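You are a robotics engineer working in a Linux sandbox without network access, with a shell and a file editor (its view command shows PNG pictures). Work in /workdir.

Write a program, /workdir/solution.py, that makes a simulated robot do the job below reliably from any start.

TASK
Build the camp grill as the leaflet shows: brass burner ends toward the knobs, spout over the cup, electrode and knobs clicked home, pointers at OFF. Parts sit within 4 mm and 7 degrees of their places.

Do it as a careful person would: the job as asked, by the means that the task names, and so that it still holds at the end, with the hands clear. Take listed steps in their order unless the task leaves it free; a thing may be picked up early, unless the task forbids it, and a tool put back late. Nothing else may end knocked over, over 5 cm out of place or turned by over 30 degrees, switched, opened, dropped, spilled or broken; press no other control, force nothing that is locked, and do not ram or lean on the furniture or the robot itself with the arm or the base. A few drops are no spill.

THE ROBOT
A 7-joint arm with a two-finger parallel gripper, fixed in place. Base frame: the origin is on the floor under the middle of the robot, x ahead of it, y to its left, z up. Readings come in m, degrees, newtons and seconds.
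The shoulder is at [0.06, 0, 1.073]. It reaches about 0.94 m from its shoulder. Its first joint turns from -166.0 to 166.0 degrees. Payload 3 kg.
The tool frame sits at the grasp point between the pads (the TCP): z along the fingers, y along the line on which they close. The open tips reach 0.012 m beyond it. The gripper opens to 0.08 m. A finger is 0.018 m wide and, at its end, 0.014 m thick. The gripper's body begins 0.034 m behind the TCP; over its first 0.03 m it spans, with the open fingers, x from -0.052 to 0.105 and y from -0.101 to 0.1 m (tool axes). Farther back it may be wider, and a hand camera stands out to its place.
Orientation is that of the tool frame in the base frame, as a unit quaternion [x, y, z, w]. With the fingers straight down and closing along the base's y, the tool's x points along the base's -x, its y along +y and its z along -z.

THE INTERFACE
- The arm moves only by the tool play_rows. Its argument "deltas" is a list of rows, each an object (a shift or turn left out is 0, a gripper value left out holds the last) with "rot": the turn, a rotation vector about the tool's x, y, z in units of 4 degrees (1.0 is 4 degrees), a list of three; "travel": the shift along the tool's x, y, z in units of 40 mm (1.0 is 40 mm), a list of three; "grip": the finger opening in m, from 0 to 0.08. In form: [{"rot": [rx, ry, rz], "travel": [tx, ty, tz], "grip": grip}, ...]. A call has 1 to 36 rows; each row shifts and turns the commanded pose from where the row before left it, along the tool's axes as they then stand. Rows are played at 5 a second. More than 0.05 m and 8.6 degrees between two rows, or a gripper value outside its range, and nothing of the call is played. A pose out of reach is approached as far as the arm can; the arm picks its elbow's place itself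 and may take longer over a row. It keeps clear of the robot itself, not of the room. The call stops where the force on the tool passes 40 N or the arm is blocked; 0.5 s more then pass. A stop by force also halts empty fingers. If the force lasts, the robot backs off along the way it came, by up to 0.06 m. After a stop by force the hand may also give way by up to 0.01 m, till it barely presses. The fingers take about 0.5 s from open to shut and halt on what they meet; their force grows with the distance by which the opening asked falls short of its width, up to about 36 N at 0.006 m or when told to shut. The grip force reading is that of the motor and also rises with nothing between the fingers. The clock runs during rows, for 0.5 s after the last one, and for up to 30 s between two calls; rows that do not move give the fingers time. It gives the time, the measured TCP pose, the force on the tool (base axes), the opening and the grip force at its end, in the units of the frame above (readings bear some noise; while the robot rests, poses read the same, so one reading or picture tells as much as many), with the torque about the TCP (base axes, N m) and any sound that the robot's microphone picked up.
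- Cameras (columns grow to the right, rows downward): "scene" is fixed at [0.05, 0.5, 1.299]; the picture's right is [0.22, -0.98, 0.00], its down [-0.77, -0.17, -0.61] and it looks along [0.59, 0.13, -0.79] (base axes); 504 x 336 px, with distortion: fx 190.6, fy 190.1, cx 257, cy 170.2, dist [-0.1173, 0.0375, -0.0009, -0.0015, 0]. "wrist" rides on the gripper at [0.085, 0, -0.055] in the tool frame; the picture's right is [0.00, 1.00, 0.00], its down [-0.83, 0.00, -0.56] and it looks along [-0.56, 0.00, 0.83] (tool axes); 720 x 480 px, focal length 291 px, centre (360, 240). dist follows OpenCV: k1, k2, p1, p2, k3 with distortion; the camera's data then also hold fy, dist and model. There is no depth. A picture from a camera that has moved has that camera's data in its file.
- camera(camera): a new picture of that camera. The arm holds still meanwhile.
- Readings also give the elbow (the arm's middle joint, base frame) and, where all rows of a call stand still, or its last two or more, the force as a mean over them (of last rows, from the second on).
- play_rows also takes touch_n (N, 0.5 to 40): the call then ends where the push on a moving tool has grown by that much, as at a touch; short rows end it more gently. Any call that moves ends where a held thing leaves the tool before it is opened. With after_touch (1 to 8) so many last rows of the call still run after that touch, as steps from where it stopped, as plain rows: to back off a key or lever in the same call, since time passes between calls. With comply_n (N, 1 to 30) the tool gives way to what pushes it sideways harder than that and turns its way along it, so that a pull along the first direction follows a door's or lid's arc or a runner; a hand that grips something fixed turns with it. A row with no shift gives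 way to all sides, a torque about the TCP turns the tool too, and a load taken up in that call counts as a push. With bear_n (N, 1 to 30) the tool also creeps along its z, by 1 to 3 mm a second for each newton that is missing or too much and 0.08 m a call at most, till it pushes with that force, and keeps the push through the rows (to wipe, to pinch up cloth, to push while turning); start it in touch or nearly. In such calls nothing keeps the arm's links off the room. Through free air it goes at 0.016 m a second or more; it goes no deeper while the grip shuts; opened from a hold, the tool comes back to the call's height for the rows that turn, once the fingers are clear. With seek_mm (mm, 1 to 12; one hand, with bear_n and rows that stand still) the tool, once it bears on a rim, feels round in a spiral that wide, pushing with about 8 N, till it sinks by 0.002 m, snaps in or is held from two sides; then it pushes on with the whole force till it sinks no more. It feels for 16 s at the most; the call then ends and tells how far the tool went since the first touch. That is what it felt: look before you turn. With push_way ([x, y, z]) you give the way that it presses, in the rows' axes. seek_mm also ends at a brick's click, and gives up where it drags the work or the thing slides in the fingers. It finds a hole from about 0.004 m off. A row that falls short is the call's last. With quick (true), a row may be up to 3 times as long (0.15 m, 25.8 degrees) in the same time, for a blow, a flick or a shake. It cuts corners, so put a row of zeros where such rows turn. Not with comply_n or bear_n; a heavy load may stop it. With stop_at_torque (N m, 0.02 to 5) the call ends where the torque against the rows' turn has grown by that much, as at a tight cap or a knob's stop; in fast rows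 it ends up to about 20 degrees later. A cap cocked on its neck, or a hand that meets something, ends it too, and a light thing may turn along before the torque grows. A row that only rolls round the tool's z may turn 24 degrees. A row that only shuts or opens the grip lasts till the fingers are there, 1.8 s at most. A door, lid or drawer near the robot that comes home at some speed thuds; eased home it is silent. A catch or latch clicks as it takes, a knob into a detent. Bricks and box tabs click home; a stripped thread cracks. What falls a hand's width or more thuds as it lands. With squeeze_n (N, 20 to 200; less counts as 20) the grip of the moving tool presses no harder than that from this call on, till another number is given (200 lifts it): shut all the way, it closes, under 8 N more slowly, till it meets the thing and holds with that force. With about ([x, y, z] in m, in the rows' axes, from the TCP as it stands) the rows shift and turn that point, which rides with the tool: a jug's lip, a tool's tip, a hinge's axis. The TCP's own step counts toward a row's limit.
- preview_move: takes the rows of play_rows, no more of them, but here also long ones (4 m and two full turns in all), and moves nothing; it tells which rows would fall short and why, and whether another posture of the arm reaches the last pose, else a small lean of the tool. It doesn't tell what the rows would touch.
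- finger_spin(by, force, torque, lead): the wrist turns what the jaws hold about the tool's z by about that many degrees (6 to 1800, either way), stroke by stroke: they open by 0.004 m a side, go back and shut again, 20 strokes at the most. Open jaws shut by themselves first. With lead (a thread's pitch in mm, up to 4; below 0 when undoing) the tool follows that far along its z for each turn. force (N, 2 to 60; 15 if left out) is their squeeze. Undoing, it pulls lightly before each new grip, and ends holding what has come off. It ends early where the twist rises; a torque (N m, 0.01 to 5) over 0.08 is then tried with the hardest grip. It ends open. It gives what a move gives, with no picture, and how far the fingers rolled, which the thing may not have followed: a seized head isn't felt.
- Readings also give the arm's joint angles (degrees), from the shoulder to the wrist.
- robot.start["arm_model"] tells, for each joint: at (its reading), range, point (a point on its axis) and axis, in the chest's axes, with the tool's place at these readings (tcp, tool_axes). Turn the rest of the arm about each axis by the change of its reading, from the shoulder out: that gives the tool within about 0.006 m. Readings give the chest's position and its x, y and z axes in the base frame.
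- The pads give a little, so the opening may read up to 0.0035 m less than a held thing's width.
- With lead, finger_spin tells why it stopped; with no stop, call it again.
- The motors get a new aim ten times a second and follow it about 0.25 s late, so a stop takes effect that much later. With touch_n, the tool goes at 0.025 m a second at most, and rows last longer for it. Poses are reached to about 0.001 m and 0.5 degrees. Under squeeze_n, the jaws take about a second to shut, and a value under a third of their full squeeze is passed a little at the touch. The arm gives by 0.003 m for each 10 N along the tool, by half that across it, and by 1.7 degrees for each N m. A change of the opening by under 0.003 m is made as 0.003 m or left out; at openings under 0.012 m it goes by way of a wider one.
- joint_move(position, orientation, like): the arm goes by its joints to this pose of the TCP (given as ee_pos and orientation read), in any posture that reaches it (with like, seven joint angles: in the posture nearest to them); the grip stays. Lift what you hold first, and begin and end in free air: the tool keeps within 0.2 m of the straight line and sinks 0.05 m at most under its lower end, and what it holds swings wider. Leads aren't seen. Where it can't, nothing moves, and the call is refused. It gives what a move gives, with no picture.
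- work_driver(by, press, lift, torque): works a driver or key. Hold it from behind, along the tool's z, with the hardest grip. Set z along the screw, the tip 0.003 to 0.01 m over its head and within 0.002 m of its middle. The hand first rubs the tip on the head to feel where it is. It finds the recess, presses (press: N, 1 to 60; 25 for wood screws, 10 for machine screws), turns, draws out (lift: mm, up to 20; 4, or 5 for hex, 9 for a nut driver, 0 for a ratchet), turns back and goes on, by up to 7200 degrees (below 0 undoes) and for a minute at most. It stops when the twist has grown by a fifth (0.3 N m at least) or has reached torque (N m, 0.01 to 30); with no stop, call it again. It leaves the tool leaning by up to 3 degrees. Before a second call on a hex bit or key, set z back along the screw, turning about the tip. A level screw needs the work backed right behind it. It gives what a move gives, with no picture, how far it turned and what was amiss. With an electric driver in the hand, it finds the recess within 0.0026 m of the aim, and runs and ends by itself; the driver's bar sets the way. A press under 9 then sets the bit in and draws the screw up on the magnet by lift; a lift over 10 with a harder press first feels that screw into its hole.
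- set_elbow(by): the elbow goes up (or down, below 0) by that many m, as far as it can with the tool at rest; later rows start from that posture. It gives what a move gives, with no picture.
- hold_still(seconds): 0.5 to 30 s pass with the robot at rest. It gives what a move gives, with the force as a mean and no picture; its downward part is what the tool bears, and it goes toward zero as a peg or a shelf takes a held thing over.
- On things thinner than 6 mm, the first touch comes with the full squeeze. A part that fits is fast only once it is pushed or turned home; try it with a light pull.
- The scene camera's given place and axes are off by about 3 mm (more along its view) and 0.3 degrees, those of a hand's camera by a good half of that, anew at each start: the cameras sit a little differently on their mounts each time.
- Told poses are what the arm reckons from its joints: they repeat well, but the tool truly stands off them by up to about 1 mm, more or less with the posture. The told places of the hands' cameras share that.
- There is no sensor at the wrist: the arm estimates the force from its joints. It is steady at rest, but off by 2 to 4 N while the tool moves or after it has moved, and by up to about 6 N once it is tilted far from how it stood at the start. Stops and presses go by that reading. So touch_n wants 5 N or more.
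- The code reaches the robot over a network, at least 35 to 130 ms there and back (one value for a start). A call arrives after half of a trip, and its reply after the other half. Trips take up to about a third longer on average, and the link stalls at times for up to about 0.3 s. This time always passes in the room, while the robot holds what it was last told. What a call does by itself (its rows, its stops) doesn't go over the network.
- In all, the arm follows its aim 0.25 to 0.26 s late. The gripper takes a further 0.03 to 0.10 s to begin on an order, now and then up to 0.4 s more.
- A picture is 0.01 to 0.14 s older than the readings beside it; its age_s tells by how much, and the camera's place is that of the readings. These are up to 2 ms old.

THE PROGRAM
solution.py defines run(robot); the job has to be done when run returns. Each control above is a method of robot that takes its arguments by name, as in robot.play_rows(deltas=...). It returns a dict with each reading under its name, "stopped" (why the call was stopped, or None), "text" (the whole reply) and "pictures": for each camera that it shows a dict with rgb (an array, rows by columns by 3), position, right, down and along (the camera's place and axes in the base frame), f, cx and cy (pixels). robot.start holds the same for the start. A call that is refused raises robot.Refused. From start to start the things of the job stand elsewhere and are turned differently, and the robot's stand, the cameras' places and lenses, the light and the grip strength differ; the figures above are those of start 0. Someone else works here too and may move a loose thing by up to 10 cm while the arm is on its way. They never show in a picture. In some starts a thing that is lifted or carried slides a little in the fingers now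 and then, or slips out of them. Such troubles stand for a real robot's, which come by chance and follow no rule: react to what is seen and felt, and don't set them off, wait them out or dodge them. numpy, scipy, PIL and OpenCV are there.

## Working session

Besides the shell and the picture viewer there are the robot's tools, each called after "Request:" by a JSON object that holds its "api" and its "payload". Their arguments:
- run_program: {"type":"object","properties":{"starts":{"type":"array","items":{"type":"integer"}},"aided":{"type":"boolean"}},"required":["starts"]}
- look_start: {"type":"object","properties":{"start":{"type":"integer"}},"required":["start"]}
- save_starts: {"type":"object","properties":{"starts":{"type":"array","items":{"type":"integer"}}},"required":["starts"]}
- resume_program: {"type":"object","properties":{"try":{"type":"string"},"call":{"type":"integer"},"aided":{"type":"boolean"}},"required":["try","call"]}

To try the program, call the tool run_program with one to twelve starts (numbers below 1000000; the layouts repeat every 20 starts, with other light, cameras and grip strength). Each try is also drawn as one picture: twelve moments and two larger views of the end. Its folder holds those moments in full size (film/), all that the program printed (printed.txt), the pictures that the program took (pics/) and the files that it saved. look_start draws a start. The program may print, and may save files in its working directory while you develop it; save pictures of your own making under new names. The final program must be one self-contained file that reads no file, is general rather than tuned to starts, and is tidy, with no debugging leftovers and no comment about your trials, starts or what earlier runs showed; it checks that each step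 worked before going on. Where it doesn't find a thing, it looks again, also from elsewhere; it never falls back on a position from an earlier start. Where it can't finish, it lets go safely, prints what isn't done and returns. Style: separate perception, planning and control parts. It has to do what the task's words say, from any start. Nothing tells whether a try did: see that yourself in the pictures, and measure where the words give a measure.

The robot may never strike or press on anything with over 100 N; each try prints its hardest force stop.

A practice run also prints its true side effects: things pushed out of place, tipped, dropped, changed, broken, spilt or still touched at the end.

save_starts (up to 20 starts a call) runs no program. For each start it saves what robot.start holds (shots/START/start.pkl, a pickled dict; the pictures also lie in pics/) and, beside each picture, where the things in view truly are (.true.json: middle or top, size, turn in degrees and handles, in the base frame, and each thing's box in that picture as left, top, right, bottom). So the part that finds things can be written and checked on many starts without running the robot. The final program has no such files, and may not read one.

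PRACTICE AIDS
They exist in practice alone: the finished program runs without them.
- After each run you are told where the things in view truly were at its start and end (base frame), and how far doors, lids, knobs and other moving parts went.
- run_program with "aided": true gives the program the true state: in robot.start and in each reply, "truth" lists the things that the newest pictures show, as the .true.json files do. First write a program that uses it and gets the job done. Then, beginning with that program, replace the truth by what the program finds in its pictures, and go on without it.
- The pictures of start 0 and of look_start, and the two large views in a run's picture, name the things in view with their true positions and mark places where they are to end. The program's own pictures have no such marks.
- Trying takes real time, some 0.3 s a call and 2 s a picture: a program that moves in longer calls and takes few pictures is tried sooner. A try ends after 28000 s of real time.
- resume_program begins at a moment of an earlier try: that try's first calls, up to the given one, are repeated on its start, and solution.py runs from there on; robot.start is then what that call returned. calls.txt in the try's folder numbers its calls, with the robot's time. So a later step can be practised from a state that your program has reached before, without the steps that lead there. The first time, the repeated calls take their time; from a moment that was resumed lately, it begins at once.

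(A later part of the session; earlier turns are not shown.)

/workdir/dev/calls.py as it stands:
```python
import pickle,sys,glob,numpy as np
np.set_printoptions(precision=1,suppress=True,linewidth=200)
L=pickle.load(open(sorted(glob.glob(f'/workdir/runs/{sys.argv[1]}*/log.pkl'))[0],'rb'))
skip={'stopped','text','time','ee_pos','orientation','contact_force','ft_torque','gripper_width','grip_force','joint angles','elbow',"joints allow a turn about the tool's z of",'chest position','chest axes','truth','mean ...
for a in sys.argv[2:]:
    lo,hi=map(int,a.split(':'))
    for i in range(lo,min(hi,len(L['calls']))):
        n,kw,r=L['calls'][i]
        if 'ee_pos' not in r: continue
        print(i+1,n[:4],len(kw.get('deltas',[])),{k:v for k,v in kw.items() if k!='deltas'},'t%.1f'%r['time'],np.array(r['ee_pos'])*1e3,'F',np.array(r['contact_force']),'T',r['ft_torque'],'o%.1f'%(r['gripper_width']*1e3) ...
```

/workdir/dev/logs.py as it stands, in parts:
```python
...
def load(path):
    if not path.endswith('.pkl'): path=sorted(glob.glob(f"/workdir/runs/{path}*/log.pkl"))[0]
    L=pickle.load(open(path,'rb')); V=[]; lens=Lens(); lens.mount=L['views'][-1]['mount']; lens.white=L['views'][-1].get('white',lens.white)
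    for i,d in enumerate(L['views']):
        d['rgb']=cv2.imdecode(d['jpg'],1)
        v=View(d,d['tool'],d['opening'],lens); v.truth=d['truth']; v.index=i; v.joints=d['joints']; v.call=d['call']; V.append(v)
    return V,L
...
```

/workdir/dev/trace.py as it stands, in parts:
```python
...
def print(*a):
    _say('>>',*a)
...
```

```bash
cd /workdir && python3 - <<'E'
import pickle,glob,numpy as np
for run in ['021_start4','021_start10','022_start0','022_start2','022_start9','022_start10']:
    L=pickle.load(open(f'runs/{run}/log.pkl','rb'))
    print(run,len(L['calls']))
    for i,(n,kw,r) in enumerate(L['calls']):
        s=r.get('stopped')
        if s and 'touch' not in s and 'push on' not in s: print('  ',i+1,n,{k:v for k,v in kw.items() if k!='deltas'},np.round(np.array(r['ee_pos'])*1e3,1),s[:150])
E
```

```text
021_start4 632
   50 play_rows {'touch_n': 6} [ 96.9 480.7 766.3] stopped in row 7: the force on the tool changed by as much as was asked; the commanded pose now lies on the row's line, as far along as the tool got
   67 play_rows {'touch_n': 5} [137.5 644.5 779.4] stopped in row 4: the force on the tool changed by as much as was asked; the commanded pose now lies on the row's line, as far along as the tool got
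   102 play_rows {'touch_n': 7} [266.2 381.2 837.7] stopped in row 4: the force on the tool changed by as much as was asked; the commanded pose now lies on the row's line, as far along as the tool got
   137 play_rows {'touch_n': 7} [395.8 368.7 793.2] stopped in row 4: the force on the tool changed by as much as was asked; the commanded pose now lies on the row's line, as far along as the tool got
   175 play_rows {'touch_n': 7} [427.3 401.2 785.4] stopped in row 7: the force on the tool changed by as much as was asked; the commanded pose now lies on the row's line, as far along as the tool got
   210 play_rows {'touch_n': 7} [364.  336.8 785.4] stopped in row 6: the force on the tool changed by as much as was asked; the commanded pose now lies on the row's line, as far along as the tool got
   245 play_rows {'touch_n': 7} [427.9 400.7 805.7] stopped in row 6: the force on the tool changed by as much as was asked; the commanded pose now lies on the row's line, as far along as the tool got
   262 play_rows {'touch_n': 5} [689.3 166.  772.7] stopped in row 7: the force on the tool changed by as much as was asked; the commanded pose now lies on the row's line, as far along as the tool got
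   295 play_rows {'touch_n': 7} [381.9 319.6 813.9] stopped in row 5: the force on the tool changed by as much as was asked; the commanded pose now lies on the row's line, as far along as the tool got
   296 play_rows {'bear_n': 8, 'seek_mm': 3, 'push_way': [0.004589759458685285, 0.0010790925440574161, 0.9999888847719237]} [382.  318.2 808.4] stopped in row 8: it sank and bears again, or is held from two sides; the commanded pose is now the measured one
   311 play_rows {'touch_n': 7} [382.4 319.  805.1] stopped in row 6: the force on the tool changed by as much as was asked; the commanded pose now lies on the row's line, as far along as the tool got
   346 play_rows {'touch_n': 7} [313.1 284.1 799.4] stopped in row 5: the force on the tool changed by as much as was asked; the commanded pose now lies on the row's line, as far along as the tool got
   382 play_rows {'touch_n': 7} [482.9 219.5 835.4] stopped in row 5: the force on the tool changed by as much as was asked; the commanded pose now lies on the row's line, as far along as the tool got
   420 play_rows {'touch_n': 7} [544.7 285.4 835.2] stopped in row 5: the force on the tool changed by as much as was asked; the commanded pose now lies on the row's line, as far along as the tool got
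   423 play_rows {} [544.5 285.1 831.4] stopped in row 2: the force on the tool passed its limit at 40 N (the readings are from after the stop); the commanded pose is now the measured one
   461 play_rows {'touch_n': 7} [456.9 428.6 838.7] stopped in row 4: the force on the tool changed by as much as was asked; the commanded pose now lies on the row's line, as far along as the tool got
   499 play_rows {'touch_n': 12} [309.2 460.9 884.5] stopped in row 13: the force on the tool changed by as much as was asked; the commanded pose now lies on the row's line, as far along as the tool got
   501 play_rows {'touch_n': 7} [305.7 457.6 881.9] stopped in row 2: the force on the tool changed by as much as was asked; the commanded pose now lies on the row's line, as far along as the tool got
   502 play_rows {'bear_n': 8, 'seek_mm': 3, 'push_way': [0.20999066535828978, 0.0015227634256680346, 0.9777022049959454]} [302.9 456.6 868.4] stopped in row 8: it sank and bears again, or is held from two sides; the commanded pose is now the measured one
   516 play_rows {'touch_n': 12} [310.8 461.6 886.5] stopped in row 14: the force on the tool changed by as much as was asked; the commanded pose now lies on the row's line, as far along as the tool got
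   518 play_rows {'touch_n': 7} [305.7 458.3 883.6] stopped in row 2: the force on the tool changed by as much as was asked; the commanded pose now lies on the row's line, as far along as the tool got
   519 play_rows {'bear_n': 8, 'seek_mm': 3, 'push_way': [0.08243689427517563, 0.0024329178551696948, 0.9965933169417572]} [306.  456.1 861.9] stopped in row 8: it sank and bears again, or is held from two sides; the commanded pose is now the measured one
   556 play_rows {'touch_n': 7} [487.7 279.4 861.8] stopped in row 5: the force on the tool changed by as much as was asked; the commanded pose now lies on the row's line, as far along as the tool got
   593 play_rows {'touch_n': 7} [464.9 436.9 860.9] stopped in row 5: the force on the tool changed by as much as was asked; the commanded pose now lies on the row's line, as far along as the tool got
021_start10 766
   48 play_rows {'touch_n': 6} [154.7 463.2 767.6] stopped in row 6: the force on the tool changed by as much as was asked; the commanded pose now lies on the row's line, as far along as the tool got
   122 play_rows {'touch_n': 6} [158.8 466.  766. ] stopped in row 1: the force on the tool changed by as much as was asked; the commanded pose now lies on the row's line, as far along as the tool got
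   138 play_rows {'touch_n': 5} [272.8 593.7 777.8] stopped in row 4: the force on the tool changed by as much as was asked; the commanded pose now lies on the row's line, as far along as the tool got
   180 play_rows {'touch_n': 7} [339.7 392.6 836.3] stopped in row 4: the force on the tool changed by as much as was asked; the commanded pose now lies on the row's line, as far along as the tool got
   215 play_rows {'touch_n': 7} [469.6 371.3 793.7] stopped in row 3: the force on the tool changed by as much as was asked; the commanded pose now lies on the row's line, as far along as the tool got
   252 play_rows {'touch_n': 7} [503.2 400.5 785.2] stopped in row 6: the force on the tool changed by as much as was asked; the commanded pose now lies on the row's line, as far along as the tool got
   287 play_rows {'touch_n': 7} [435.9 341.3 785.5] stopped in row 4: the force on the tool changed by as much as was asked; the commanded pose now lies on the row's line, as far along as the tool got
   322 play_rows {'touch_n': 7} [502.8 401.4 805.2] stopped in row 7: the force on the tool changed by as much as was asked; the commanded pose now lies on the row's line, as far along as the tool got
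   339 play_rows {'touch_n': 5} [759.1 165.9 772.3] stopped in row 6: the force on the tool changed by as much as was asked; the commanded pose now lies on the row's line, as far along as the tool got
   373 play_rows {'touch_n': 7} [452.7 322.6 806.7] stopped in row 6: the force on the tool changed by as much as was asked; the commanded pose now lies on the row's line, as far along as the tool got
   409 play_rows {'touch_n': 7} [381.4 291.8 807.4] stopped in row 6: the force on the tool changed by as much as was asked; the commanded pose now lies on the row's line, as far along as the tool got
   421 play_rows {'touch_n': 7} [381.7 292.4 808.8] stopped in row 7: the force on the tool changed by as much as was asked; the commanded pose now lies on the row's line, as far along as the tool got
   433 play_rows {'touch_n': 7} [381.5 292.3 810. ] stopped in row 6: the force on the tool changed by as much as was asked; the commanded pose now lies on the row's line, as far along as the tool got
   445 play_rows {'touch_n': 7} [381.6 292.7 808.4] stopped in row 7: the force on the tool changed by as much as was asked; the commanded pose now lies on the row's line, as far along as the tool got
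   451 play_rows {'touch_n': 7} [219.  419.4 782.3] stopped in row 7: the force on the tool changed by as much as was asked; the commanded pose now lies on the row's line, as far along as the tool got
   499 play_rows {'touch_n': 7} [382.  293.2 800.2] stopped in row 6: the force on the tool changed by as much as was asked; the commanded pose now lies on the row's line, as far along as the tool got
   536 play_rows {'touch_n': 7} [546.5 218.4 834.3] stopped in row 4: the force on the tool changed by as much as was asked; the commanded pose now lies on the row's line, as far along as the tool got
   539 play_rows {} [546.1 218.7 830.9] stopped in row 2: the force on the tool passed its limit at 40 N (the readings are from after the stop); the commanded pose is now the measured one
   572 play_rows {'touch_n': 7} [612.8 278.4 835.1] stopped in row 5: the force on the tool changed by as much as was asked; the commanded pose now lies on the row's line, as far along as the tool got
   590 play_rows {'touch_n': 6} [199.6 550.7 767.7] stopped in row 7: the force on the tool changed by as much as was asked; the commanded pose now lies on the row's line, as far along as the tool got
   610 play_rows {'touch_n': 7} [391.4 328.7 839.7] stopped in row 4: the force on the tool changed by as much as was asked; the commanded pose now lies on the row's line, as far along as the tool got
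   623 play_rows {'touch_n': 14} [392.5 328.8 847.7] stopped in row 18: the force on the tool changed by as much as was asked; the commanded pose now lies on the row's line, as far along as the tool got
   626 play_rows {'touch_n': 7} [391.8 327.2 846.4] stopped in row 3: the force on the tool changed by as much as was asked; the commanded pose now lies on the row's line, as far along as the tool got
   627 play_rows {'bear_n': 8, 'seek_mm': 3, 'push_way': [-0.04618488283419996, -0.018703282169667573, 0.9987578003869038]} [387.6 325.2 838.8] stopped in row 8: it sank and bears again, or is held from two sides; the commanded pose is now the measured one
   640 play_rows {'touch_n': 14} [392.8 328.9 847.6] stopped in row 17: the force on the tool changed by as much as was asked; the commanded pose now lies on the row's line, as far along as the tool got
   642 play_rows {'touch_n': 7} [391.3 327.3 846.7] stopped in row 4: the force on the tool changed by as much as was asked; the commanded pose now lies on the row's line, as far along as the tool got
   656 play_rows {'touch_n': 14} [392.5 328.7 847.5] stopped in row 18: the force on the tool changed by as much as was asked; the commanded pose now lies on the row's line, as far along as the tool got
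   658 play_rows {'touch_n': 7} [392.1 328.7 847.2] stopped in row 4: the force on the tool changed by as much as was asked; the commanded pose now lies on the row's line, as far along as the tool got
   660 play_rows {'touch_n': 14} [386.3 320.4 844.2] stopped in row 2: the force on the tool changed by as much as was asked; the commanded pose now lies on the row's line, as far along as the tool got
   665 play_rows {'touch_n': 14} [199.4 552.3 779. ] stopped in row 19: the force on the tool changed by as much as was asked; the commanded pose now lies on the row's line, as far along as the tool got
   667 play_rows {'touch_n': 7} [198.1 549.7 779.1] stopped in row 4: the force on the tool changed by as much as was asked; the commanded pose now lies on the row's line, as far along as the tool got
   703 play_rows {} [232.8 585.7 931.4] stopped in row 3: the held thing left the tool; the commanded pose is now the measured one
   732 play_rows {'touch_n': 6} [168.4 531.9 767.7] stopped in row 7: the force on the tool changed by as much as was asked; the commanded pose now lies on the row's line, as far along as the tool got
   751 play_rows {'touch_n': 14} [430.6 360.5 949.1] stopped in row 3: the force on the tool changed by as much as was asked; the commanded pose now lies on the row's line, as far along as the tool got
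   752 play_rows {'touch_n': 7} [427.3 355.7 943.2] stopped in row 4: the force on the tool changed by as much as was asked; the commanded pose now lies on the row's line, as far along as the tool got
   753 play_rows {'bear_n': 8, 'seek_mm': 3, 'push_way': [-0.03396013934089116, -0.01729328623992719, 0.99927356173721]} [400.9 333.6 906.3] stopped in row 8: it sank and bears again, or is held from two sides; the commanded pose is now the measured one
   754 play_rows {'touch_n': 14} [396.8 329.8 889. ] stopped in row 2: the force on the tool changed by as much as was asked; the commanded pose now lies on the row's line, as far along as the tool got
   761 play_rows {'touch_n': 14} [168.8 532.3 776.3] stopped in row 18: the force on the tool changed by as much as was asked; the commanded pose now lies on the row's line, as far along as the tool got
   763 play_rows {'touch_n': 7} [167.8 531.4 776.4] stopped in row 4: the force on the tool changed by as much as was asked; the commanded pose now lies on the row's line, as far along as the tool got
022_start0 627
   73 play_rows {'touch_n': 5} [143.  599.  775.5] stopped in row 6: the force on the tool changed by as much as was asked; the commanded pose now lies on the row's line, as far along as the tool got
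   104 play_rows {'touch_n': 6} [163.7 540.  764.6] stopped in row 7: the force on the tool changed by as much as was asked; the commanded pose now lies on the row's line, as far along as the tool got
   120 play_rows {'touch_n': 5} [274.1 663.1 776.5] stopped in row 5: the force on the tool changed by as much as was asked; the commanded pose now lies on the row's line, as far along as the tool got
   165 play_rows {'touch_n': 7} [380.7 417.1 837.4] stopped in row 4: the force on the tool changed by as much as was asked; the commanded pose now lies on the row's line, as far along as the tool got
   200 play_rows {'touch_n': 7} [507.4 414.  794.1] stopped in row 5: the force on the tool changed by as much as was asked; the commanded pose now lies on the row's line, as far along as the tool got
   236 play_rows {'touch_n': 7} [536.1 380.  785.9] stopped in row 7: the force on the tool changed by as much as was asked; the commanded pose now lies on the row's line, as far along as the tool got
   271 play_rows {'touch_n': 7} [478.4 448.4 785.4] stopped in row 6: the force on the tool changed by as much as was asked; the commanded pose now lies on the row's line, as far along as the tool got
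   307 play_rows {'touch_n': 7} [479.8 450.2 805.4] stopped in row 7: the force on the tool changed by as much as was asked; the commanded pose now lies on the row's line, as far along as the tool got
   332 play_rows {'touch_n': 5} [759.7 235.6 772.2] stopped in row 7: the force on the tool changed by as much as was asked; the commanded pose now lies on the row's line, as far along as the tool got
   366 play_rows {'touch_n': 7} [555.7 395.9 805.2] stopped in row 7: the force on the tool changed by as much as was asked; the commanded pose now lies on the row's line, as far along as the tool got
   401 play_rows {'touch_n': 7} [431.1 505.  799.5] stopped in row 7: the force on the tool changed by as much as was asked; the commanded pose now lies on the row's line, as far along as the tool got
< truncated lines 78-84 >
...s line, as far along as the tool got
   575 play_rows {'touch_n': 7} [410.4 331.5 862. ] stopped in row 5: the force on the tool changed by as much as was asked; the commanded pose now lies on the row's line, as far along as the tool got
   610 play_rows {'touch_n': 7} [569.7 339.  861.7] stopped in row 6: the force on the tool changed by as much as was asked; the commanded pose now lies on the row's line, as far along as the tool got
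022_start2 648
   57 play_rows {'touch_n': 6} [ 60.5 408.3 766.3] stopped in row 6: the force on the tool changed by as much as was asked; the commanded pose now lies on the row's line, as far along as the tool got
   73 play_rows {'touch_n': 5} [ 64.6 624.9 780.2] stopped in row 3: the force on the tool changed by as much as was asked; the commanded pose now lies on the row's line, as far along as the tool got
   119 play_rows {'touch_n': 7} [334.  457.2 837.1] stopped in row 5: the force on the tool changed by as much as was asked; the commanded pose now lies on the row's line, as far along as the tool got
   157 play_rows {'touch_n': 7} [356.4 328.4 794.4] stopped in row 4: the force on the tool changed by as much as was asked; the commanded pose now lies on the row's line, as far along as the tool got
   195 play_rows {'touch_n': 7} [388.4 360.7 784.6] stopped in row 6: the force on the tool changed by as much as was asked; the commanded pose now lies on the row's line, as far along as the tool got
   232 play_rows {'touch_n': 7} [326.1 295.8 785.8] stopped in row 5: the force on the tool changed by as much as was asked; the commanded pose now lies on the row's line, as far along as the tool got
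   267 play_rows {'touch_n': 7} [386.7 361.6 805.2] stopped in row 7: the force on the tool changed by as much as was asked; the commanded pose now lies on the row's line, as far along as the tool got
   292 play_rows {'touch_n': 5} [653.5 130.2 773. ] stopped in row 5: the force on the tool changed by as much as was asked; the commanded pose now lies on the row's line, as far along as the tool got
   326 play_rows {'touch_n': 7} [344.7 278.  805.2] stopped in row 5: the force on the tool changed by as much as was asked; the commanded pose now lies on the row's line, as far along as the tool got
   364 play_rows {'touch_n': 7} [275.  241.9 799.4] stopped in row 5: the force on the tool changed by as much as was asked; the commanded pose now lies on the row's line, as far along as the tool got
   401 play_rows {'touch_n': 7} [446.5 183.  835.1] stopped in row 4: the force on the tool changed by as much as was asked; the commanded pose now lies on the row's line, as far along as the tool got
   404 play_rows {} [445.9 182.6 831.4] stopped in row 2: the force on the tool passed its limit at 40 N (the readings are from after the stop); the commanded pose is now the measured one
   439 play_rows {'touch_n': 7} [508.5 248.3 835. ] stopped in row 5: the force on the tool changed by as much as was asked; the commanded pose now lies on the row's line, as far along as the tool got
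   459 play_rows {'squeeze_n': 200.0} [ -6.5 583.8 770.5] stopped in row 1: the force on the tool passed its limit at 40 N (the readings are from after the stop); the commanded pose is now the measured one
   488 play_rows {'touch_n': 6} [ -7.8 583.  770.6] stopped in row 7: the force on the tool changed by as much as was asked; the commanded pose now lies on the row's line, as far along as the tool got
   503 play_rows {'touch_n': 7} [283.1 279.5 839.7] stopped in row 4: the force on the tool changed by as much as was asked; the commanded pose now lies on the row's line, as far along as the tool got
   537 play_rows {'touch_n': 7} [263.2 416.  861.7] stopped in row 5: the force on the tool changed by as much as was asked; the commanded pose now lies on the row's line, as far along as the tool got
   571 play_rows {'touch_n': 7} [450.5 241.  861.8] stopped in row 5: the force on the tool changed by as much as was asked; the commanded pose now lies on the row's line, as far along as the tool got
   604 play_rows {'touch_n': 7} [421.2 399.5 873.3] stopped in row 4: the force on the tool changed by as much as was asked; the commanded pose now lies on the row's line, as far along as the tool got
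   616 play_rows {'touch_n': 12} [422.9 399.6 878.9] stopped in row 22: the force on the tool changed by as much as was asked; the commanded pose now lies on the row's line, as far along as the tool got
   617 play_rows {'touch_n': 7} [422.8 399.7 872.3] stopped in row 7: the force on the tool changed by as much as was asked; the commanded pose now lies on the row's line, as far along as the tool got
022_start9 926
   66 play_rows {'touch_n': 6} [100.7 463.  766.2] stopped in row 7: the force on the tool changed by as much as was asked; the commanded pose now lies on the row's line, as far along as the tool got
   83 play_rows {'touch_n': 5} [286.8 541.5 766.8] stopped in row 2: the force on the tool changed by as much as was asked; the commanded pose now lies on the row's line, as far along as the tool got
   226 play_rows {'touch_n': 7} [364.  429.6 836.8] stopped in row 4: the force on the tool changed by as much as was asked; the commanded pose now lies on the row's line, as far along as the tool got
   261 play_rows {'touch_n': 7} [359.6 302.4 794.8] stopped in row 4: the force on the tool changed by as much as was asked; the commanded pose now lies on the row's line, as far along as the tool got
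   297 play_rows {'touch_n': 7} [327.3 333.3 785.1] stopped in row 6: the force on the tool changed by as much as was asked; the commanded pose now lies on the row's line, as far along as the tool got
   332 play_rows {'touch_n': 7} [393.  272.5 785.3] stopped in row 5: the force on the tool changed by as much as was asked; the commanded pose now lies on the row's line, as far along as the tool got
   367 play_rows {'touch_n': 7} [327.5 333.6 808.3] stopped in row 6: the force on the tool changed by as much as was asked; the commanded pose now lies on the row's line, as far along as the tool got
   392 play_rows {'touch_n': 5} [688.6 165.8 772.7] stopped in row 6: the force on the tool changed by as much as was asked; the commanded pose now lies on the row's line, as far along as the tool got
   412 play_rows {} [658.1  94.4 788. ] stopped in row 6: the held thing left the tool; the commanded pose is now the measured one
   458 play_rows {'touch_n': 7} [393.1 271.8 806.4] stopped in row 6: the force on the tool changed by as much as was asked; the commanded pose now lies on the row's line, as far along as the tool got
   495 play_rows {'touch_n': 7} [445.9 222.1 800.5] stopped in row 7: the force on the tool changed by as much as was asked; the commanded pose now lies on the row's line, as far along as the tool got
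   532 play_rows {'touch_n': 7} [440.7 452.5 849.7] stopped in row 5: the force on the tool changed by as much as was asked; the commanded pose now lies on the row's line, as far along as the tool got
   533 play_rows {'bear_n': 25, 'seek_mm': 3, 'push_way': [0.038375779705683274, -0.0010488142733450678, 0.9992628280490593]} [439.8 453.1 837.3] stopped in row 8: it sank and bears again, or is held from two sides; the commanded pose is now the measured one
   570 play_rows {'touch_n': 7} [505.8 390.6 851.5] stopped in row 6: the force on the tool changed by as much as was asked; the commanded pose now lies on the row's line, as far along as the tool got
   571 play_rows {'bear_n': 25, 'seek_mm': 3, 'push_way': [0.01546208910073166, -0.0026791486773097705, 0.9998768654004455]} [505.5 391.6 838.2] stopped in row 8: it sank and bears again, or is held from two sides; the commanded pose is now the measured one
   589 play_rows {'touch_n': 6} [ 91.9 554.  769.3] stopped in row 7: the force on the tool changed by as much as was asked; the commanded pose now lies on the row's line, as far along as the tool got
   593 play_rows {'touch_n': 14} [121.6 597.9 880.7] stopped in row 17: the held thing left the tool; the commanded pose is now the measured one
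   654 play_rows {'touch_n': 6} [ 94.7 558.  769.5] stopped in row 7: the force on the tool changed by as much as was asked; the commanded pose now lies on the row's line, as far along as the tool got
   669 play_rows {'touch_n': 7} [296.5 361.4 840. ] stopped in row 3: the force on the tool changed by as much as was asked; the commanded pose now lies on the row's line, as far along as the tool got
   703 play_rows {'touch_n': 7} [447.7 395.9 862.3] stopped in row 6: the force on the tool changed by as much as was asked; the commanded pose now lies on the row's line, as far along as the tool got
   738 play_rows {'touch_n': 7} [272.6 209.4 861.4] stopped in row 4: the force on the tool changed by as much as was asked; the commanded pose now lies on the row's line, as far along as the tool got
   772 play_rows {'touch_n': 12} [290.6 376.1 882.5] stopped in row 17: the force on the tool changed by as much as was asked; the commanded pose now lies on the row's line, as far along as the tool got
   774 play_rows {'touch_n': 7} [287.9 372.7 882.3] stopped in row 3: the force on the tool changed by as much as was asked; the commanded pose now lies on the row's line, as far along as the tool got
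   775 play_rows {'bear_n': 8, 'seek_mm': 3, 'push_way': [0.18229443597649114, 0.010002110432469437, 0.9831931124651533]} [289.8 371.9 872. ] stopped in row 8: it sank and bears again, or is held from two sides; the commanded pose is now the measured one
   789 play_rows {'touch_n': 12} [290.5 375.7 882.2] stopped in row 16: the force on the tool changed by as much as was asked; the commanded pose now lies on the row's line, as far along as the tool got
   790 play_rows {'touch_n': 7} [290.5 375.5 882.1] stopped in row 3: the force on the tool changed by as much as was asked; the commanded pose now lies on the row's line, as far along as the tool got
   791 play_rows {'bear_n': 8, 'seek_mm': 3, 'push_way': [0.03839180648689387, 0.008052219677011526, 0.9992303192722658]} [289.7 371.8 857. ] stopped in row 8: it sank and bears again, or is held from two sides; the commanded pose is now the measured one
   805 play_rows {'touch_n': 12} [290.4 375.7 881.7] stopped in row 17: the force on the tool changed by as much as was asked; the commanded pose now lies on the row's line, as far along as the tool got
   806 play_rows {'touch_n': 7} [290.4 375.7 881.7] stopped in row 3: the force on the tool changed by as much as was asked; the commanded pose now lies on the row's line, as far along as the tool got
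   807 play_rows {'bear_n': 8, 'seek_mm': 3, 'push_way': [0.1692321242984574, 0.009608564666739488, 0.9855293824084984]} [290.  371.7 856.5] stopped in row 8: it sank and bears again, or is held from two sides; the commanded pose is now the measured one
   822 play_rows {'touch_n': 7} [289.9 372.1 870.8] stopped in row 4: the force on the tool changed by as much as was asked; the commanded pose now lies on the row's line, as far along as the tool got
   827 play_rows {'touch_n': 7} [289.4 677.  828.1] stopped in row 6: the force on the tool changed by as much as was asked; the commanded pose now lies on the row's line, as far along as the tool got
022_start10 629
   75 play_rows {'touch_n': 5} [141.7 529.7 775.4] stopped in row 2: the force on the tool changed by as much as was asked; the commanded pose now lies on the row's line, as far along as the tool got
   104 play_rows {'touch_n': 6} [159.9 468.1 764.2] stopped in row 7: the force on the tool changed by as much as was asked; the commanded pose now lies on the row's line, as far along as the tool got
   120 play_rows {'touch_n': 5} [277.3 592.  776.3] stopped in row 6: the force on the tool changed by as much as was asked; the commanded pose now lies on the row's line, as far along as the tool got
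   164 play_rows {'touch_n': 7} [341.7 396.1 836.2] stopped in row 6: the force on the tool changed by as much as was asked; the commanded pose now lies on the row's line, as far along as the tool got
   199 play_rows {'touch_n': 7} [470.  372.  792.2] stopped in row 4: the force on the tool changed by as much as was asked; the commanded pose now lies on the row's line, as far along as the tool got
   237 play_rows {'touch_n': 7} [503.4 401.2 785.1] stopped in row 5: the force on the tool changed by as much as was asked; the commanded pose now lies on the row's line, as far along as the tool got
   272 play_rows {'touch_n': 7} [435.9 340.8 784.7] stopped in row 5: the force on the tool changed by as much as was asked; the commanded pose now lies on the row's line, as far along as the tool got
   307 play_rows {'touch_n': 7} [502.7 401.2 806. ] stopped in row 7: the force on the tool changed by as much as was asked; the commanded pose now lies on the row's line, as far along as the tool got
   332 play_rows {'touch_n': 5} [759.6 166.5 772. ] stopped in row 7: the force on the tool changed by as much as was asked; the commanded pose now lies on the row's line, as far along as the tool got
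   366 play_rows {'touch_n': 7} [452.7 322.2 805.8] stopped in row 7: the force on the tool changed by as much as was asked; the commanded pose now lies on the row's line, as far along as the tool got
   401 play_rows {'touch_n': 7} [382.  292.9 800. ] stopped in row 7: the force on the tool changed by as much as was asked; the commanded pose now lies on the row's line, as far along as the tool got
   438 play_rows {'touch_n': 7} [546.2 218.5 834.5] stopped in row 4: the force on the tool changed by as much as was asked; the commanded pose now lies on the row's line, as far along as the tool got
   441 play_rows {} [545.7 218.5 830.9] stopped in row 2: the force on the tool passed its limit at 40 N (the readings are from after the stop); the commanded pose is now the measured one
   474 play_rows {'touch_n': 7} [613.1 278.2 835.1] stopped in row 6: the force on the tool changed by as much as was asked; the commanded pose now lies on the row's line, as far along as the tool got
   507 play_rows {'touch_n': 7} [391.9 328.7 838.9] stopped in row 5: the force on the tool changed by as much as was asked; the commanded pose now lies on the row's line, as far along as the tool got
   542 play_rows {'touch_n': 7} [385.6 467.7 863.1] stopped in row 2: the force on the tool changed by as much as was asked; the commanded pose now lies on the row's line, as far along as the tool got
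   576 play_rows {'touch_n': 7} [553.9 275.5 861.2] stopped in row 6: the force on the tool changed by as much as was asked; the commanded pose now lies on the row's line, as far along as the tool got
   612 play_rows {'touch_n': 7} [542.2 435.8 861.8] stopped in row 7: the force on the tool changed by as much as was asked; the commanded pose now lies on the row's line, as far along as the tool got
```

```bash
cd /workdir && grep -v 'refit\|hold' runs/022_start2/trace.txt | cut -c1-170 | head -120
```

```text
[23|v5] q [  68  -12  -26  159  -18   21 -157]
[45|v11] plan electrode ('13.8 o40.5 w26.5', array([-6. , 16.2, 22.8]), 'h33', 'p0', None, ('cooking plate', None, 91))
[45|v11] plan electrode ('12.5 o40.5 w26.5', array([-3.5, 16.2, 22.8]), 'h33', 'p0', None, ('cooking plate', None, 91))
[45|v11] plan electrode ('13.8 o40.5 w26.5', array([-6. , 16.2, 22.8]), 'h33', 'p0', None, ('cooking plate', None, 91))
[45|v11] hindrance None
[45|v11] plan electrode ('13.8 o40.5 w26.5', array([-6. , 16.2, 22.8]), 'h33', 'p0', None, ('cooking plate', None, 91))
[49|v12] plan electrode ('14.8 o40.5 w26.5', array([-6. , 16.2, 22.8]), 'h34', 'p0', None, ('cooking plate', None, 91))
[53|v13] plan electrode ('14.8 o40.5 w26.5', array([-6. , 16.2, 22.8]), 'h34', 'p0', None, ('cooking plate', None, 91))
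[56|v13] sink 6 err [0.5 0.6 6.2] [ 0.1 -0.1 -0. ] F [ 0.  -1.3 -0.2] None
[57|v13] sink -4 err [ 0.2  0.2 -0.5] [-0.2  0.2 -0. ] F [ 0.1 -1.4 -0.1] stopped in row 6: the force on
[59|v13] closed o26.0 F [ 0.2 -0.9  0.1]
[68|v15] sink 10.0 err [-0.6  0.6 10.2] [ 0.2 -0.1  0.2] F [ 0.9 -1.1  0.1] None
[73|v16] sink -6 err [-0.1  0.3  0.4] [-0.3 -0.  -0.3] F [ 1.3 -1.1  1.1] stopped in row 3: the force on
[73|v16] lower True short 0.4 clicks 0
[78|v17] >> electrode set down on the way
[87|v19] plan electrode ('2.1 o27.0 w13.0', array([ 0.,  9., 24.]), 'h133', 'p11', None, ('firebox', None, 0))
[87|v19] hindrance None
[87|v19] plan electrode ('2.1 o27.0 w13.0', array([ 0.,  9., 24.]), 'h133', 'p11', None, ('firebox', None, 0))
[92|v20] plan electrode ('2.1 o27.0 w13.0', array([ 0.,  9., 24.]), 'h133', 'p11', None, ('firebox', None, 0))
[96|v21] plan electrode ('2.1 o27.0 w13.0', array([ 0.,  9., 24.]), 'h133', 'p11', None, ('firebox', None, 0))
[99|v21] sink 6 err [-0.3 -0.1  5.6] [-0.2  0.1  0.2] F [-1.1 -0.7  1.1] None
[101|v21] sink 0 err [-0.   0.2 -0.2] [ 0.2 -0.1 -0.6] F [-0.2 -0.9  0.9] None
[103|v21] closed o11.8 F [-0.2 -1.1  0.8]
[113|v23] sink 19 err [-0.2  0.2 18.7] [-0.1  0.  -0. ] F [-0.1 -0.4  4. ] None
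[119|v24] sink -5 err [-0.3  0.7  1.5] [-0.1 -0.  -0. ] F [ 0.2 -1.6  5. ] stopped in row 5: the force on
[119|v24] lower True short 1.5 clicks 0
[124|v25] >> electrode set down on the way
[124|v25] plan electrode ('0.1 o27.0 w13.0', array([ 0.,  0., 29.]), 'h47', 'p0', None, ('firebox', 0, 0))
[129|v26] plan electrode ('0.1 o27.0 w13.0', array([ 0.,  0., 29.]), 'h47', 'p0', None, ('firebox', 0, 0))
[134|v27] plan electrode ('0.1 o27.0 w13.0', array([ 0.,  0., 29.]), 'h47', 'p0', None, ('firebox', 0, 0))
[137|v27] sink 6 err [ 0.7 -0.8  5.1] [0.1 0.2 0.1] F [-0.8 -1.   0.3] None
[139|v27] sink 0 err [-0.   0.6  0.1] [-0.2 -0.3 -0.5] F [-0.8 -0.9  0.6] None
[141|v27] closed o12.3 F [-0.9 -0.9  0.4]
[147|v28] q [ 76   6 -27 146   5  32  -2]
[149|v29] q [ 76   6 -27 146   5  32  -2]
[151|v29] sink 19 err [-0.9  0.3 18.9] [-0.2 -0.1 -0.3] F [-0.4  0.3  0.6] None
[157|v30] sink -5 err [-0.1 -0.3  2.5] [ 0.1 -0.2  0. ] F [-0.5 -0.2  2.9] stopped in row 4: the force on
[158|v30] lower True short 1.2 clicks 1
[163|v31] >> electrode in place
[163|v31] seat electrode [ 0.1 -1.3  1.2]
[163|v31] plan burner ('1.3 o34.0 w20.0', array([ 0.,  0., 16.]), 'h-45', 'p0', None, ('firebox', 1, 0))
[166|v31] q [ 46  16 -40 138  21  31  33]
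[168|v32] plan burner ('1.3 o34.0 w20.0', array([ 0.,  0., 16.]), 'h-45', 'p0', None, ('firebox', 1, 0))
[173|v33] plan burner ('1.3 o34.0 w20.0', array([ 0.,  0., 16.]), 'h-45', 'p0', None, ('firebox', 1, 0))
[176|v33] sink 6 err [-0.7  0.7  6.3] [-0.1 -0.2 -0.3] F [ 0.1 -0.7 -0.4] None
[178|v33] sink 0 err [0.4 0.2 0.1] [-0.1 -0.   0.2] F [ 0.5 -0.8 -0.8] None
[180|v33] closed o19.8 F [ 0.8 -0.1 -0.6]
[189|v35] sink 21 err [ 0.4  0.3 20.1] [-0.  -0.  -0.3] F [-1.2  0.2 -0.2] None
[195|v36] sink -5 err [0.6 0.1 0.1] [-0.   0.1 -0.3] F [-1.  -0.8  2.3] stopped in row 6: the force on
[195|v36] lower True short 0.1 clicks 1
[200|v37] >> burner in place
[200|v37] seat burner [0.5 0.2 0.1]
[200|v37] plan burner ('2.4 o25.0 w20.0', array([ 0.,  0., 16.]), 'h-45', 'p0', None, ('firebox', 0, 0))
[203|v37] q [ 33   9 -33 146  11  27  36]
[205|v38] plan burner ('2.4 o25.0 w20.0', array([ 0.,  0., 16.]), 'h-45', 'p0', None, ('firebox', 0, 0))
[210|v39] plan burner ('2.4 o29.0 w20.0', array([ 0.,  0., 16.]), 'h-45', 'p0', None, ('firebox', 0, 0))
[213|v39] sink 6 err [-0.4 -0.2  6. ] [-0.2 -0.1 -0.1] F [ 0.3 -0.9  1.3] None
[215|v39] sink 0 err [-0.3  0.2  0.2] [ 0.2 -0.1  0.2] F [ 0.1 -0.9  1. ] None
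[217|v39] closed o19.6 F [ 0.5 -1.2  1.3]
[226|v41] sink 21 err [-0.1 -0.3 20.8] [-0.1 -0.   0.1] F [-1.  -1.  -0.1] None
[232|v42] sink -5 err [ 0.6 -0.1  0.7] [-0.1  0.2  0.1] F [ 0.  -0.5  1.2] stopped in row 5: the force on
[232|v42] lower True short 0.7 clicks 1
[237|v43] >> burner in place
[237|v43] seat burner [0.4 0.3 0.7]
[237|v43] plan flame shield ('0.5 o54.0 w40.0', array([ 0.,  0., 14.]), 'h-45', 'p0', None, ('firebox', 1, 0))
[241|v44] plan flame shield ('0.5 o54.0 w40.0', array([ 0.,  0., 14.]), 'h-45', 'p0', None, ('firebox', 1, 0))
[245|v45] plan flame shield ('0.5 o54.0 w40.0', array([ 0.,  0., 14.]), 'h-45', 'p0', None, ('firebox', 1, 0))
[248|v45] sink 6 err [ 0.1 -0.1  5.9] [-0.1  0.  -0.1] F [ 0.9 -0.2  1.1] None
[250|v45] sink 0 err [-0.7  0.2  0. ] [-0.3 -0.4 -0.1] F [ 1.2 -0.4  0. ] None
[252|v45] closed o39.6 F [ 1.1 -0.6  0. ]
[261|v47] sink 20 err [-0.1 -0.4 20. ] [-0.2  0.5  0. ] F [-1.  -0.4  1.5] None
[267|v48] sink -5 err [ 0.1  0.3 -0.9] [-0.1  0.1 -0. ] F [ 0.5 -0.3  3. ] stopped in row 7: the force on
[267|v48] lower True short -0.9 clicks 1
[272|v49] >> flame shield in place
[272|v49] seat flame shield [ 0.9 -0.3 -1.2]
[280|v51] plan flame shield ('12.0 o70.0 w70.0', array([  0. , -14. ,  28.7]), 'h45', 'p0', 13, None)
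[280|v51] hindrance None
[280|v51] plan flame shield ('12.0 o70.0 w70.0', array([  0. , -14. ,  28.7]), 'h45', 'p0', 13, None)
[284|v52] plan flame shield ('12.0 o70.0 w70.0', array([  0. , -14. ,  28.7]), 'h45', 'p0', 13, None)
[288|v53] plan flame shield ('12.0 o70.0 w70.0', array([  0. , -14. ,  28.7]), 'h45', 'p0', 13, None)
[292|v53] sink -5 err [-0.1  0.5  0.4] [ 0.  -0.  -0.3] F [0.  0.5 0.3] stopped in row 5: the force on
[296|v53] plan flame shield ('0.8 o54.0 w40.0', array([-25.,   0.,  14.]), 'h-45', 'p0', None, ('firebox', 0, 0))
[300|v54] plan flame shield ('0.8 o54.0 w40.0', array([-25.,   0.,  14.]), 'h-45', 'p0', None, ('firebox', 0, 0))
[304|v55] plan flame shield ('0.8 o54.0 w40.0', array([-25.,   0.,  14.]), 'h-45', 'p0', None, ('firebox', 0, 0))
[307|v55] sink 6 err [ 0.1 -0.5  5.7] [ 0.1  0.  -0. ] F [0.  0.5 1. ] None
[309|v55] sink 0 err [ 0.7 -0.7 -0.8] [ 0.1  0.  -0. ] F [-0.2  0.1  0.7] None
[311|v55] closed o39.6 F [-0.3  0.1  0.9]
[320|v57] sink 20 err [ 0.1  0.1 20.1] [-0.1 -0.2 -0.4] F [-0.3  0.3 -0.7] None
[326|v58] sink -5 err [-0.1  0.3  0.4] [-0.   0.1 -0. ] F [-0.2 -0.2  0.9] stopped in row 5: the force on
[326|v58] lower True short 0.4 clicks 1
[331|v59] >> flame shield in place
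[331|v59] seat flame shield [0.1 0.2 0.2]
[331|v59] plan grease cup ('1.4 o69.2 w55.2', array([ 0.,  0., 31.]), 'h46', 'p0', None, ('firebox', 0, 0))
[334|v59] q [ 56  -4  27 158   4  26  33]
[336|v60] plan grease cup ('1.4 o69.2 w55.2', array([ 0.,  0., 31.]), 'h46', 'p0', None, ('firebox', 0, 0))
[341|v61] plan grease cup ('1.5 o69.2 w55.2', array([ 0.,  0., 31.]), 'h46', 'p0', None, ('firebox', 0, 0))
[344|v61] sink 6 err [0.6 0.3 6.2] [ 0.3 -0.   0.1] F [ 0.1 -0.4  1.5] None
[346|v61] sink 0 err [ 0.2 -0.2 -0.5] [-0.   0.1 -0.2] F [ 0.6 -0.2  1.7] None
[348|v61] closed o55.6 F [ 0.4 -0.3  1.6]
[358|v63] sink 26 err [ 0.2 -0.3 26.8] [-0.3 -0.1  0.3] F [0.8 0.  1.1] None
[364|v64] sink -5 err [-0.2  0.2  0.3] [ 0.  -0.3 -0.2] F [ 0.  -0.7  2.2] stopped in row 5: the force on
[364|v64] lower True short 0.3 clicks 1
[369|v65] >> grease cup in place
[369|v65] seat grease cup [-0.1 -0.6  0.1]
[369|v65] plan knob ('0.3 o25.0 w11.0', array([ 0. ,  0. , 31.8]), 'h137', 'p0', None, ('firebox', 0, 0))
[372|v65] q [ 62   9  30 143  -9  30 -36]
[374|v66] plan knob ('0.3 o25.0 w11.0', array([ 0. ,  0. , 31.8]), 'h137', 'p0', None, ('firebox', 0, 0))
[379|v67] plan knob ('0.3 o25.0 w11.0', array([ 0. ,  0. , 31.8]), 'h136', 'p0', None, ('firebox', 0, 0))
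[382|v67] sink 6 err [0.1 0.1 5.2] [-0.1 -0.2 -0.1] F [ 0.1 -0.6  1.4] None
[384|v67] sink 0 err [-0.3 -0.1  0.6] [-0.   0.3  0.4] F [ 0.2 -1.6  1.5] None
[386|v67] closed o11.3 F [ 0.2 -1.4  2.2]
[395|v69] sink 24 err [ 1. -1. 24.] [0.1 0.  0.1] F [0.1 1.  0.8] None
[401|v70] sink -5 err [ 0.3 -0.1  1.4] [ 0.1 -0.3  0. ] F [ 0.8 -0.3  1.1] stopped in row 4: the force on
[402|v70] lower True short -0.1 clicks 2
[407|v71] >> knob in place
[407|v71] seat knob [ 0.8 -0.1  0.1]
[407|v71] plan knob ('0.3 o25.0 w11.0', array([ 0. ,  0. , 31.8]), 'h135', 'p0', None, ('firebox', 1, 0))
[410|v71] q [ 65  16  32 133 -15  34 -26]
[412|v72] plan knob ('0.3 o25.0 w11.0', array([ 0. ,  0. , 31.8]), 'h137', 'p0', None, ('firebox', 1, 0))
[417|v73] plan knob ('0.3 o25.0 w11.0', array([ 0. ,  0. , 31.8]), 'h137', 'p0', None, ('firebox', 1, 0))
```

```bash
cd /workdir && python3 dev/calls.py 022_start2 400:405 438:443 454:462 | sed 's/the force on the tool//; s/.push_way.: \[[^]]*\]//' | cut -c1-230; python3 dev/calls.py 022_start10 437:442 | sed 's/the force on the tool//; s/.push_way.: \[[^]]*\]//' | cut -c1-230; grep -n 'cooking plate' runs/022_start2/trace.txt | tail -22 | cut -c1-170
```

```text
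401 play 7 {'touch_n': 7} t556.4 [446.5 183.  835.1] F [ 0.8 -0.3  1.1] T [-0.01, -0.11, -0.04] o11.3 g 23.9 stopped in row 4:  changed by as much as was asked; the commanded pose now lies on the ro {'stopped in row 4': "the force
402 play 8 {'bear_n': 25, } t558.5 [446.2 182.8 833.6] F [-5.  -5.1 24.5] T [-0.16, 0.03, -0.02] o11.3 g 24.0  {'heard': 'snap'}
403 play 1 {} t560.4 [446.1 182.8 833.6] F [ 0.6 -0.3  0.5] T [-0.09, 0.05, -0.05] o16.3 g 0.1  
404 play 8 {} t561.4 [445.9 182.6 831.4] F [ 0.9 -0.8  0.6] T [0.01, 0.07, -0.06] o16.3 g 0.1 stopped in row 2:  passed its limit at 40 N (the readings are from after the stop); the c {'stops so far': '1, the hardest at 40 N', 'st
405 play 1 {} t562.5 [445.9 182.6 831.3] F [ 0.9 -0.6  0.5] T [0.01, 0.08, -0.05] o79.8 g 0.1  {'stops so far': '1, the hardest at 40 N'}
439 play 7 {'touch_n': 7} t614.4 [508.5 248.3 835. ] F [ 0.2 -1.7  1.1] T [0.06, -0.02, 0.02] o11.3 g 24.0 stopped in row 5:  changed by as much as was asked; the commanded pose now lies on the ro {'stops so far': '1, the hardest 
440 play 8 {'bear_n': 25, } t616.6 [508.5 248.1 833.1] F [-6.2 -6.6 24.1] T [-0.17, 0.04, -0.1] o11.3 g 23.7  {'heard': 'snap', 'stops so far': '1, the hardest at 40 N'}
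441 play 1 {} t618.3 [509.  248.  832.8] F [ 0.3 -0.6  0.7] T [-0.11, -0.01, -0.06] o16.3 g 0.1  {'stops so far': '1, the hardest at 40 N'}
442 play 8 {} t620.5 [506.9 248.2 882.8] F [1.1 0.4 0.9] T [-0.05, 0.03, -0.12] o16.3 g 0.0  {'stops so far': '1, the hardest at 40 N'}
443 play 1 {} t621.7 [507.  248.2 882.6] F [1.  0.3 0.5] T [-0.04, 0.03, -0.11] o79.8 g 0.1  {'stops so far': '1, the hardest at 40 N'}
455 play 7 {'touch_n': 7} t640.6 [ -7.2 585.  786.1] F [-0.3 -0.3  0.9] T [0.03, -0.09, -0.06] o17.5 g 0.1  {'stops so far': '1, the hardest at 40 N'}
456 play 7 {'touch_n': 7} t642.6 [ -6.9 583.7 777.8] F [-0.3 -0.8  0.4] T [0.07, -0.01, 0.15] o17.5 g 0.2  {'stops so far': '1, the hardest at 40 N'}
457 play 7 {'touch_n': 6} t644.7 [ -6.7 583.9 770.3] F [ 0.6 -2.3  4.5] T [0.08, -0.05, -0.11] o17.8 g 0.9  {'stops so far': '1, the hardest at 40 N'}
458 play 1 {} t645.5 [ -7.  583.6 770.4] F [ 0.6 -0.1  2.9] T [0.11, -0.01, -0.07] o17.4 g 0.1  {'stops so far': '1, the hardest at 40 N'}
459 play 1 {'squeeze_n': 200.0} t646.3 [ -6.5 583.8 770.5] F [ 0.  -1.1  0.3] T [0.17, -0.08, -0.13] o7.5 g 0.1 stopped in row 1:  passed its limit at 40 N (the readings are from after the stop); the c {'stops so far': '2, the har
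460 hold 0 {'seconds': 0.5} t647.4 [ -6.5 583.9 770.8] F [-0.3 -0.8  0.5] T [0.14, -0.12, -0.13] o7.5 g 0.0  {'stops so far': '2, the hardest at 40 N'}
461 play 1 {} t648.7 [ -6.9 583.1 770.8] F [-0.3 -0.6  0.7] T [0.15, -0.06, -0.09] o11.4 g 0.0  {'stops so far': '2, the hardest at 40 N'}
462 play 8 {} t650.9 [ -7.3 583.9 829.9] F [ 1.  -0.6  0.9] T [-0.02, 0.09, -0.06] o11.4 g 0.0  {'stops so far': '2, the hardest at 40 N'}
438 play 7 {'touch_n': 7} t612.1 [546.2 218.5 834.5] F [-2.3  1.8  0.6] T [-0.03, 0.05, 0.02] o11.3 g 24.4 stopped in row 4:  changed by as much as was asked; the commanded pose now lies on the ro {'stopped in row 4': "the force o
439 play 8 {'bear_n': 25, } t614.3 [545.7 218.8 833.2] F [-12.8  -0.5  25. ] T [-0.01, 0.16, 0.14] o11.3 g 23.4  {'heard': 'snap'}
440 play 1 {} t616.5 [545.7 218.8 833.1] F [-1.   0.8  0.5] T [0.04, 0.02, 0.12] o16.4 g 0.1  
441 play 8 {} t617.4 [545.7 218.5 830.9] F [-1.3  0.6  0.1] T [0.06, 0.07, 0.15] o16.4 g 0.1 stopped in row 2:  passed its limit at 40 N (the readings are from after the stop); the c {'stops so far': '1, the hardest at 40 N', 'sto
442 play 1 {} t618.6 [545.7 218.5 830.9] F [-1.2  0.7 -0.1] T [0.04, 0.09, 0.15] o79.6 g 0.0  {'stops so far': '1, the hardest at 40 N'}
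16:[53|v13] plan electrode ('14.8 o40.5 w26.5', array([-6. , 16.2, 22.8]), 'h34', 'p0', None, ('cooking plate', None, 91))
22:[66|v15] refit cooking plate 0.68 [-0.7 -0.9  0.8  0.   0.   0.1] z745.5
25:[70|v16] refit cooking plate 0.71 [-0.3  0.2 -0.1 -0.   0.1 -0. ] z745.4
28:[78|v17] refit cooking plate 0.76 [ 0.6 -0.1  0.1  0.   0.   0. ] z745.5
33:[87|v19] refit cooking plate 0.83 [ 0.1  0.2 -0.  -0.   0.  -0. ] z745.4
236:[445|v77] plan cooking plate ('1.4 o18.0 w4.0', array([-20., -86.,  26.]), 'h133', 'p1', None, ('firebox', 0, 0))
237:[449|v78] refit cooking plate 0.80 [ 0.2 -0.3 -0.1  0.  -0.  -0.1] z745.3
238:[449|v78] plan cooking plate ('1.4 o18.0 w4.0', array([-20., -86.,  26.]), 'h133', 'p1', None, ('firebox', 0, 0))
239:[453|v79] refit cooking plate 0.74 [ 0.1  0.1  0.2 -0.   0.1  0. ] z745.5
240:[453|v79] plan cooking plate ('1.4 o18.0 w4.0', array([-20., -86.,  26.]), 'h133', 'p1', None, ('firebox', 0, 0))
243:[460|v79] >> the fingers missed the cooking plate
244:[460|v79] RECOVER the fingers missed the cooking plate None [ -6.5 583.9 770.8] None
247:[476|v82] refit cooking plate 0.83 [ 0.3 -0.9 -0.3 -0.1  0.  -0. ] z745.2
248:[476|v82] plan cooking plate ('1.4 o18.0 w4.0', array([-20., -86.,  26.]), 'h133', 'p1', None, ('firebox', 0, 0))
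249:[480|v83] refit cooking plate 0.81 [-0.1 -0.3  0.2  0.   0.  -0.1] z745.4
250:[480|v83] plan cooking plate ('1.4 o18.0 w4.0', array([-20., -86.,  26.]), 'h133', 'p1', None, ('firebox', 0, 0))
251:[484|v84] refit cooking plate 0.77 [-0.   0.2 -0.   0.   0.   0.1] z745.4
252:[484|v84] plan cooking plate ('1.4 o18.0 w4.0', array([-20., -86.,  26.]), 'h133', 'p1', None, ('firebox', 0, 0))
262:[508|v87] refit cooking plate 0.76 [ 0.6 -1.   1.   0.1  0.  -0.2] z813.8
263:[508|v87] >> cooking plate in place
264:[508|v87] seat cooking plate [ 0.6 -1.   1. ]
350:[648|v112] refit cooking plate 0.80 [-0. -0. -0. -0.  0. -0.] z813.4
```

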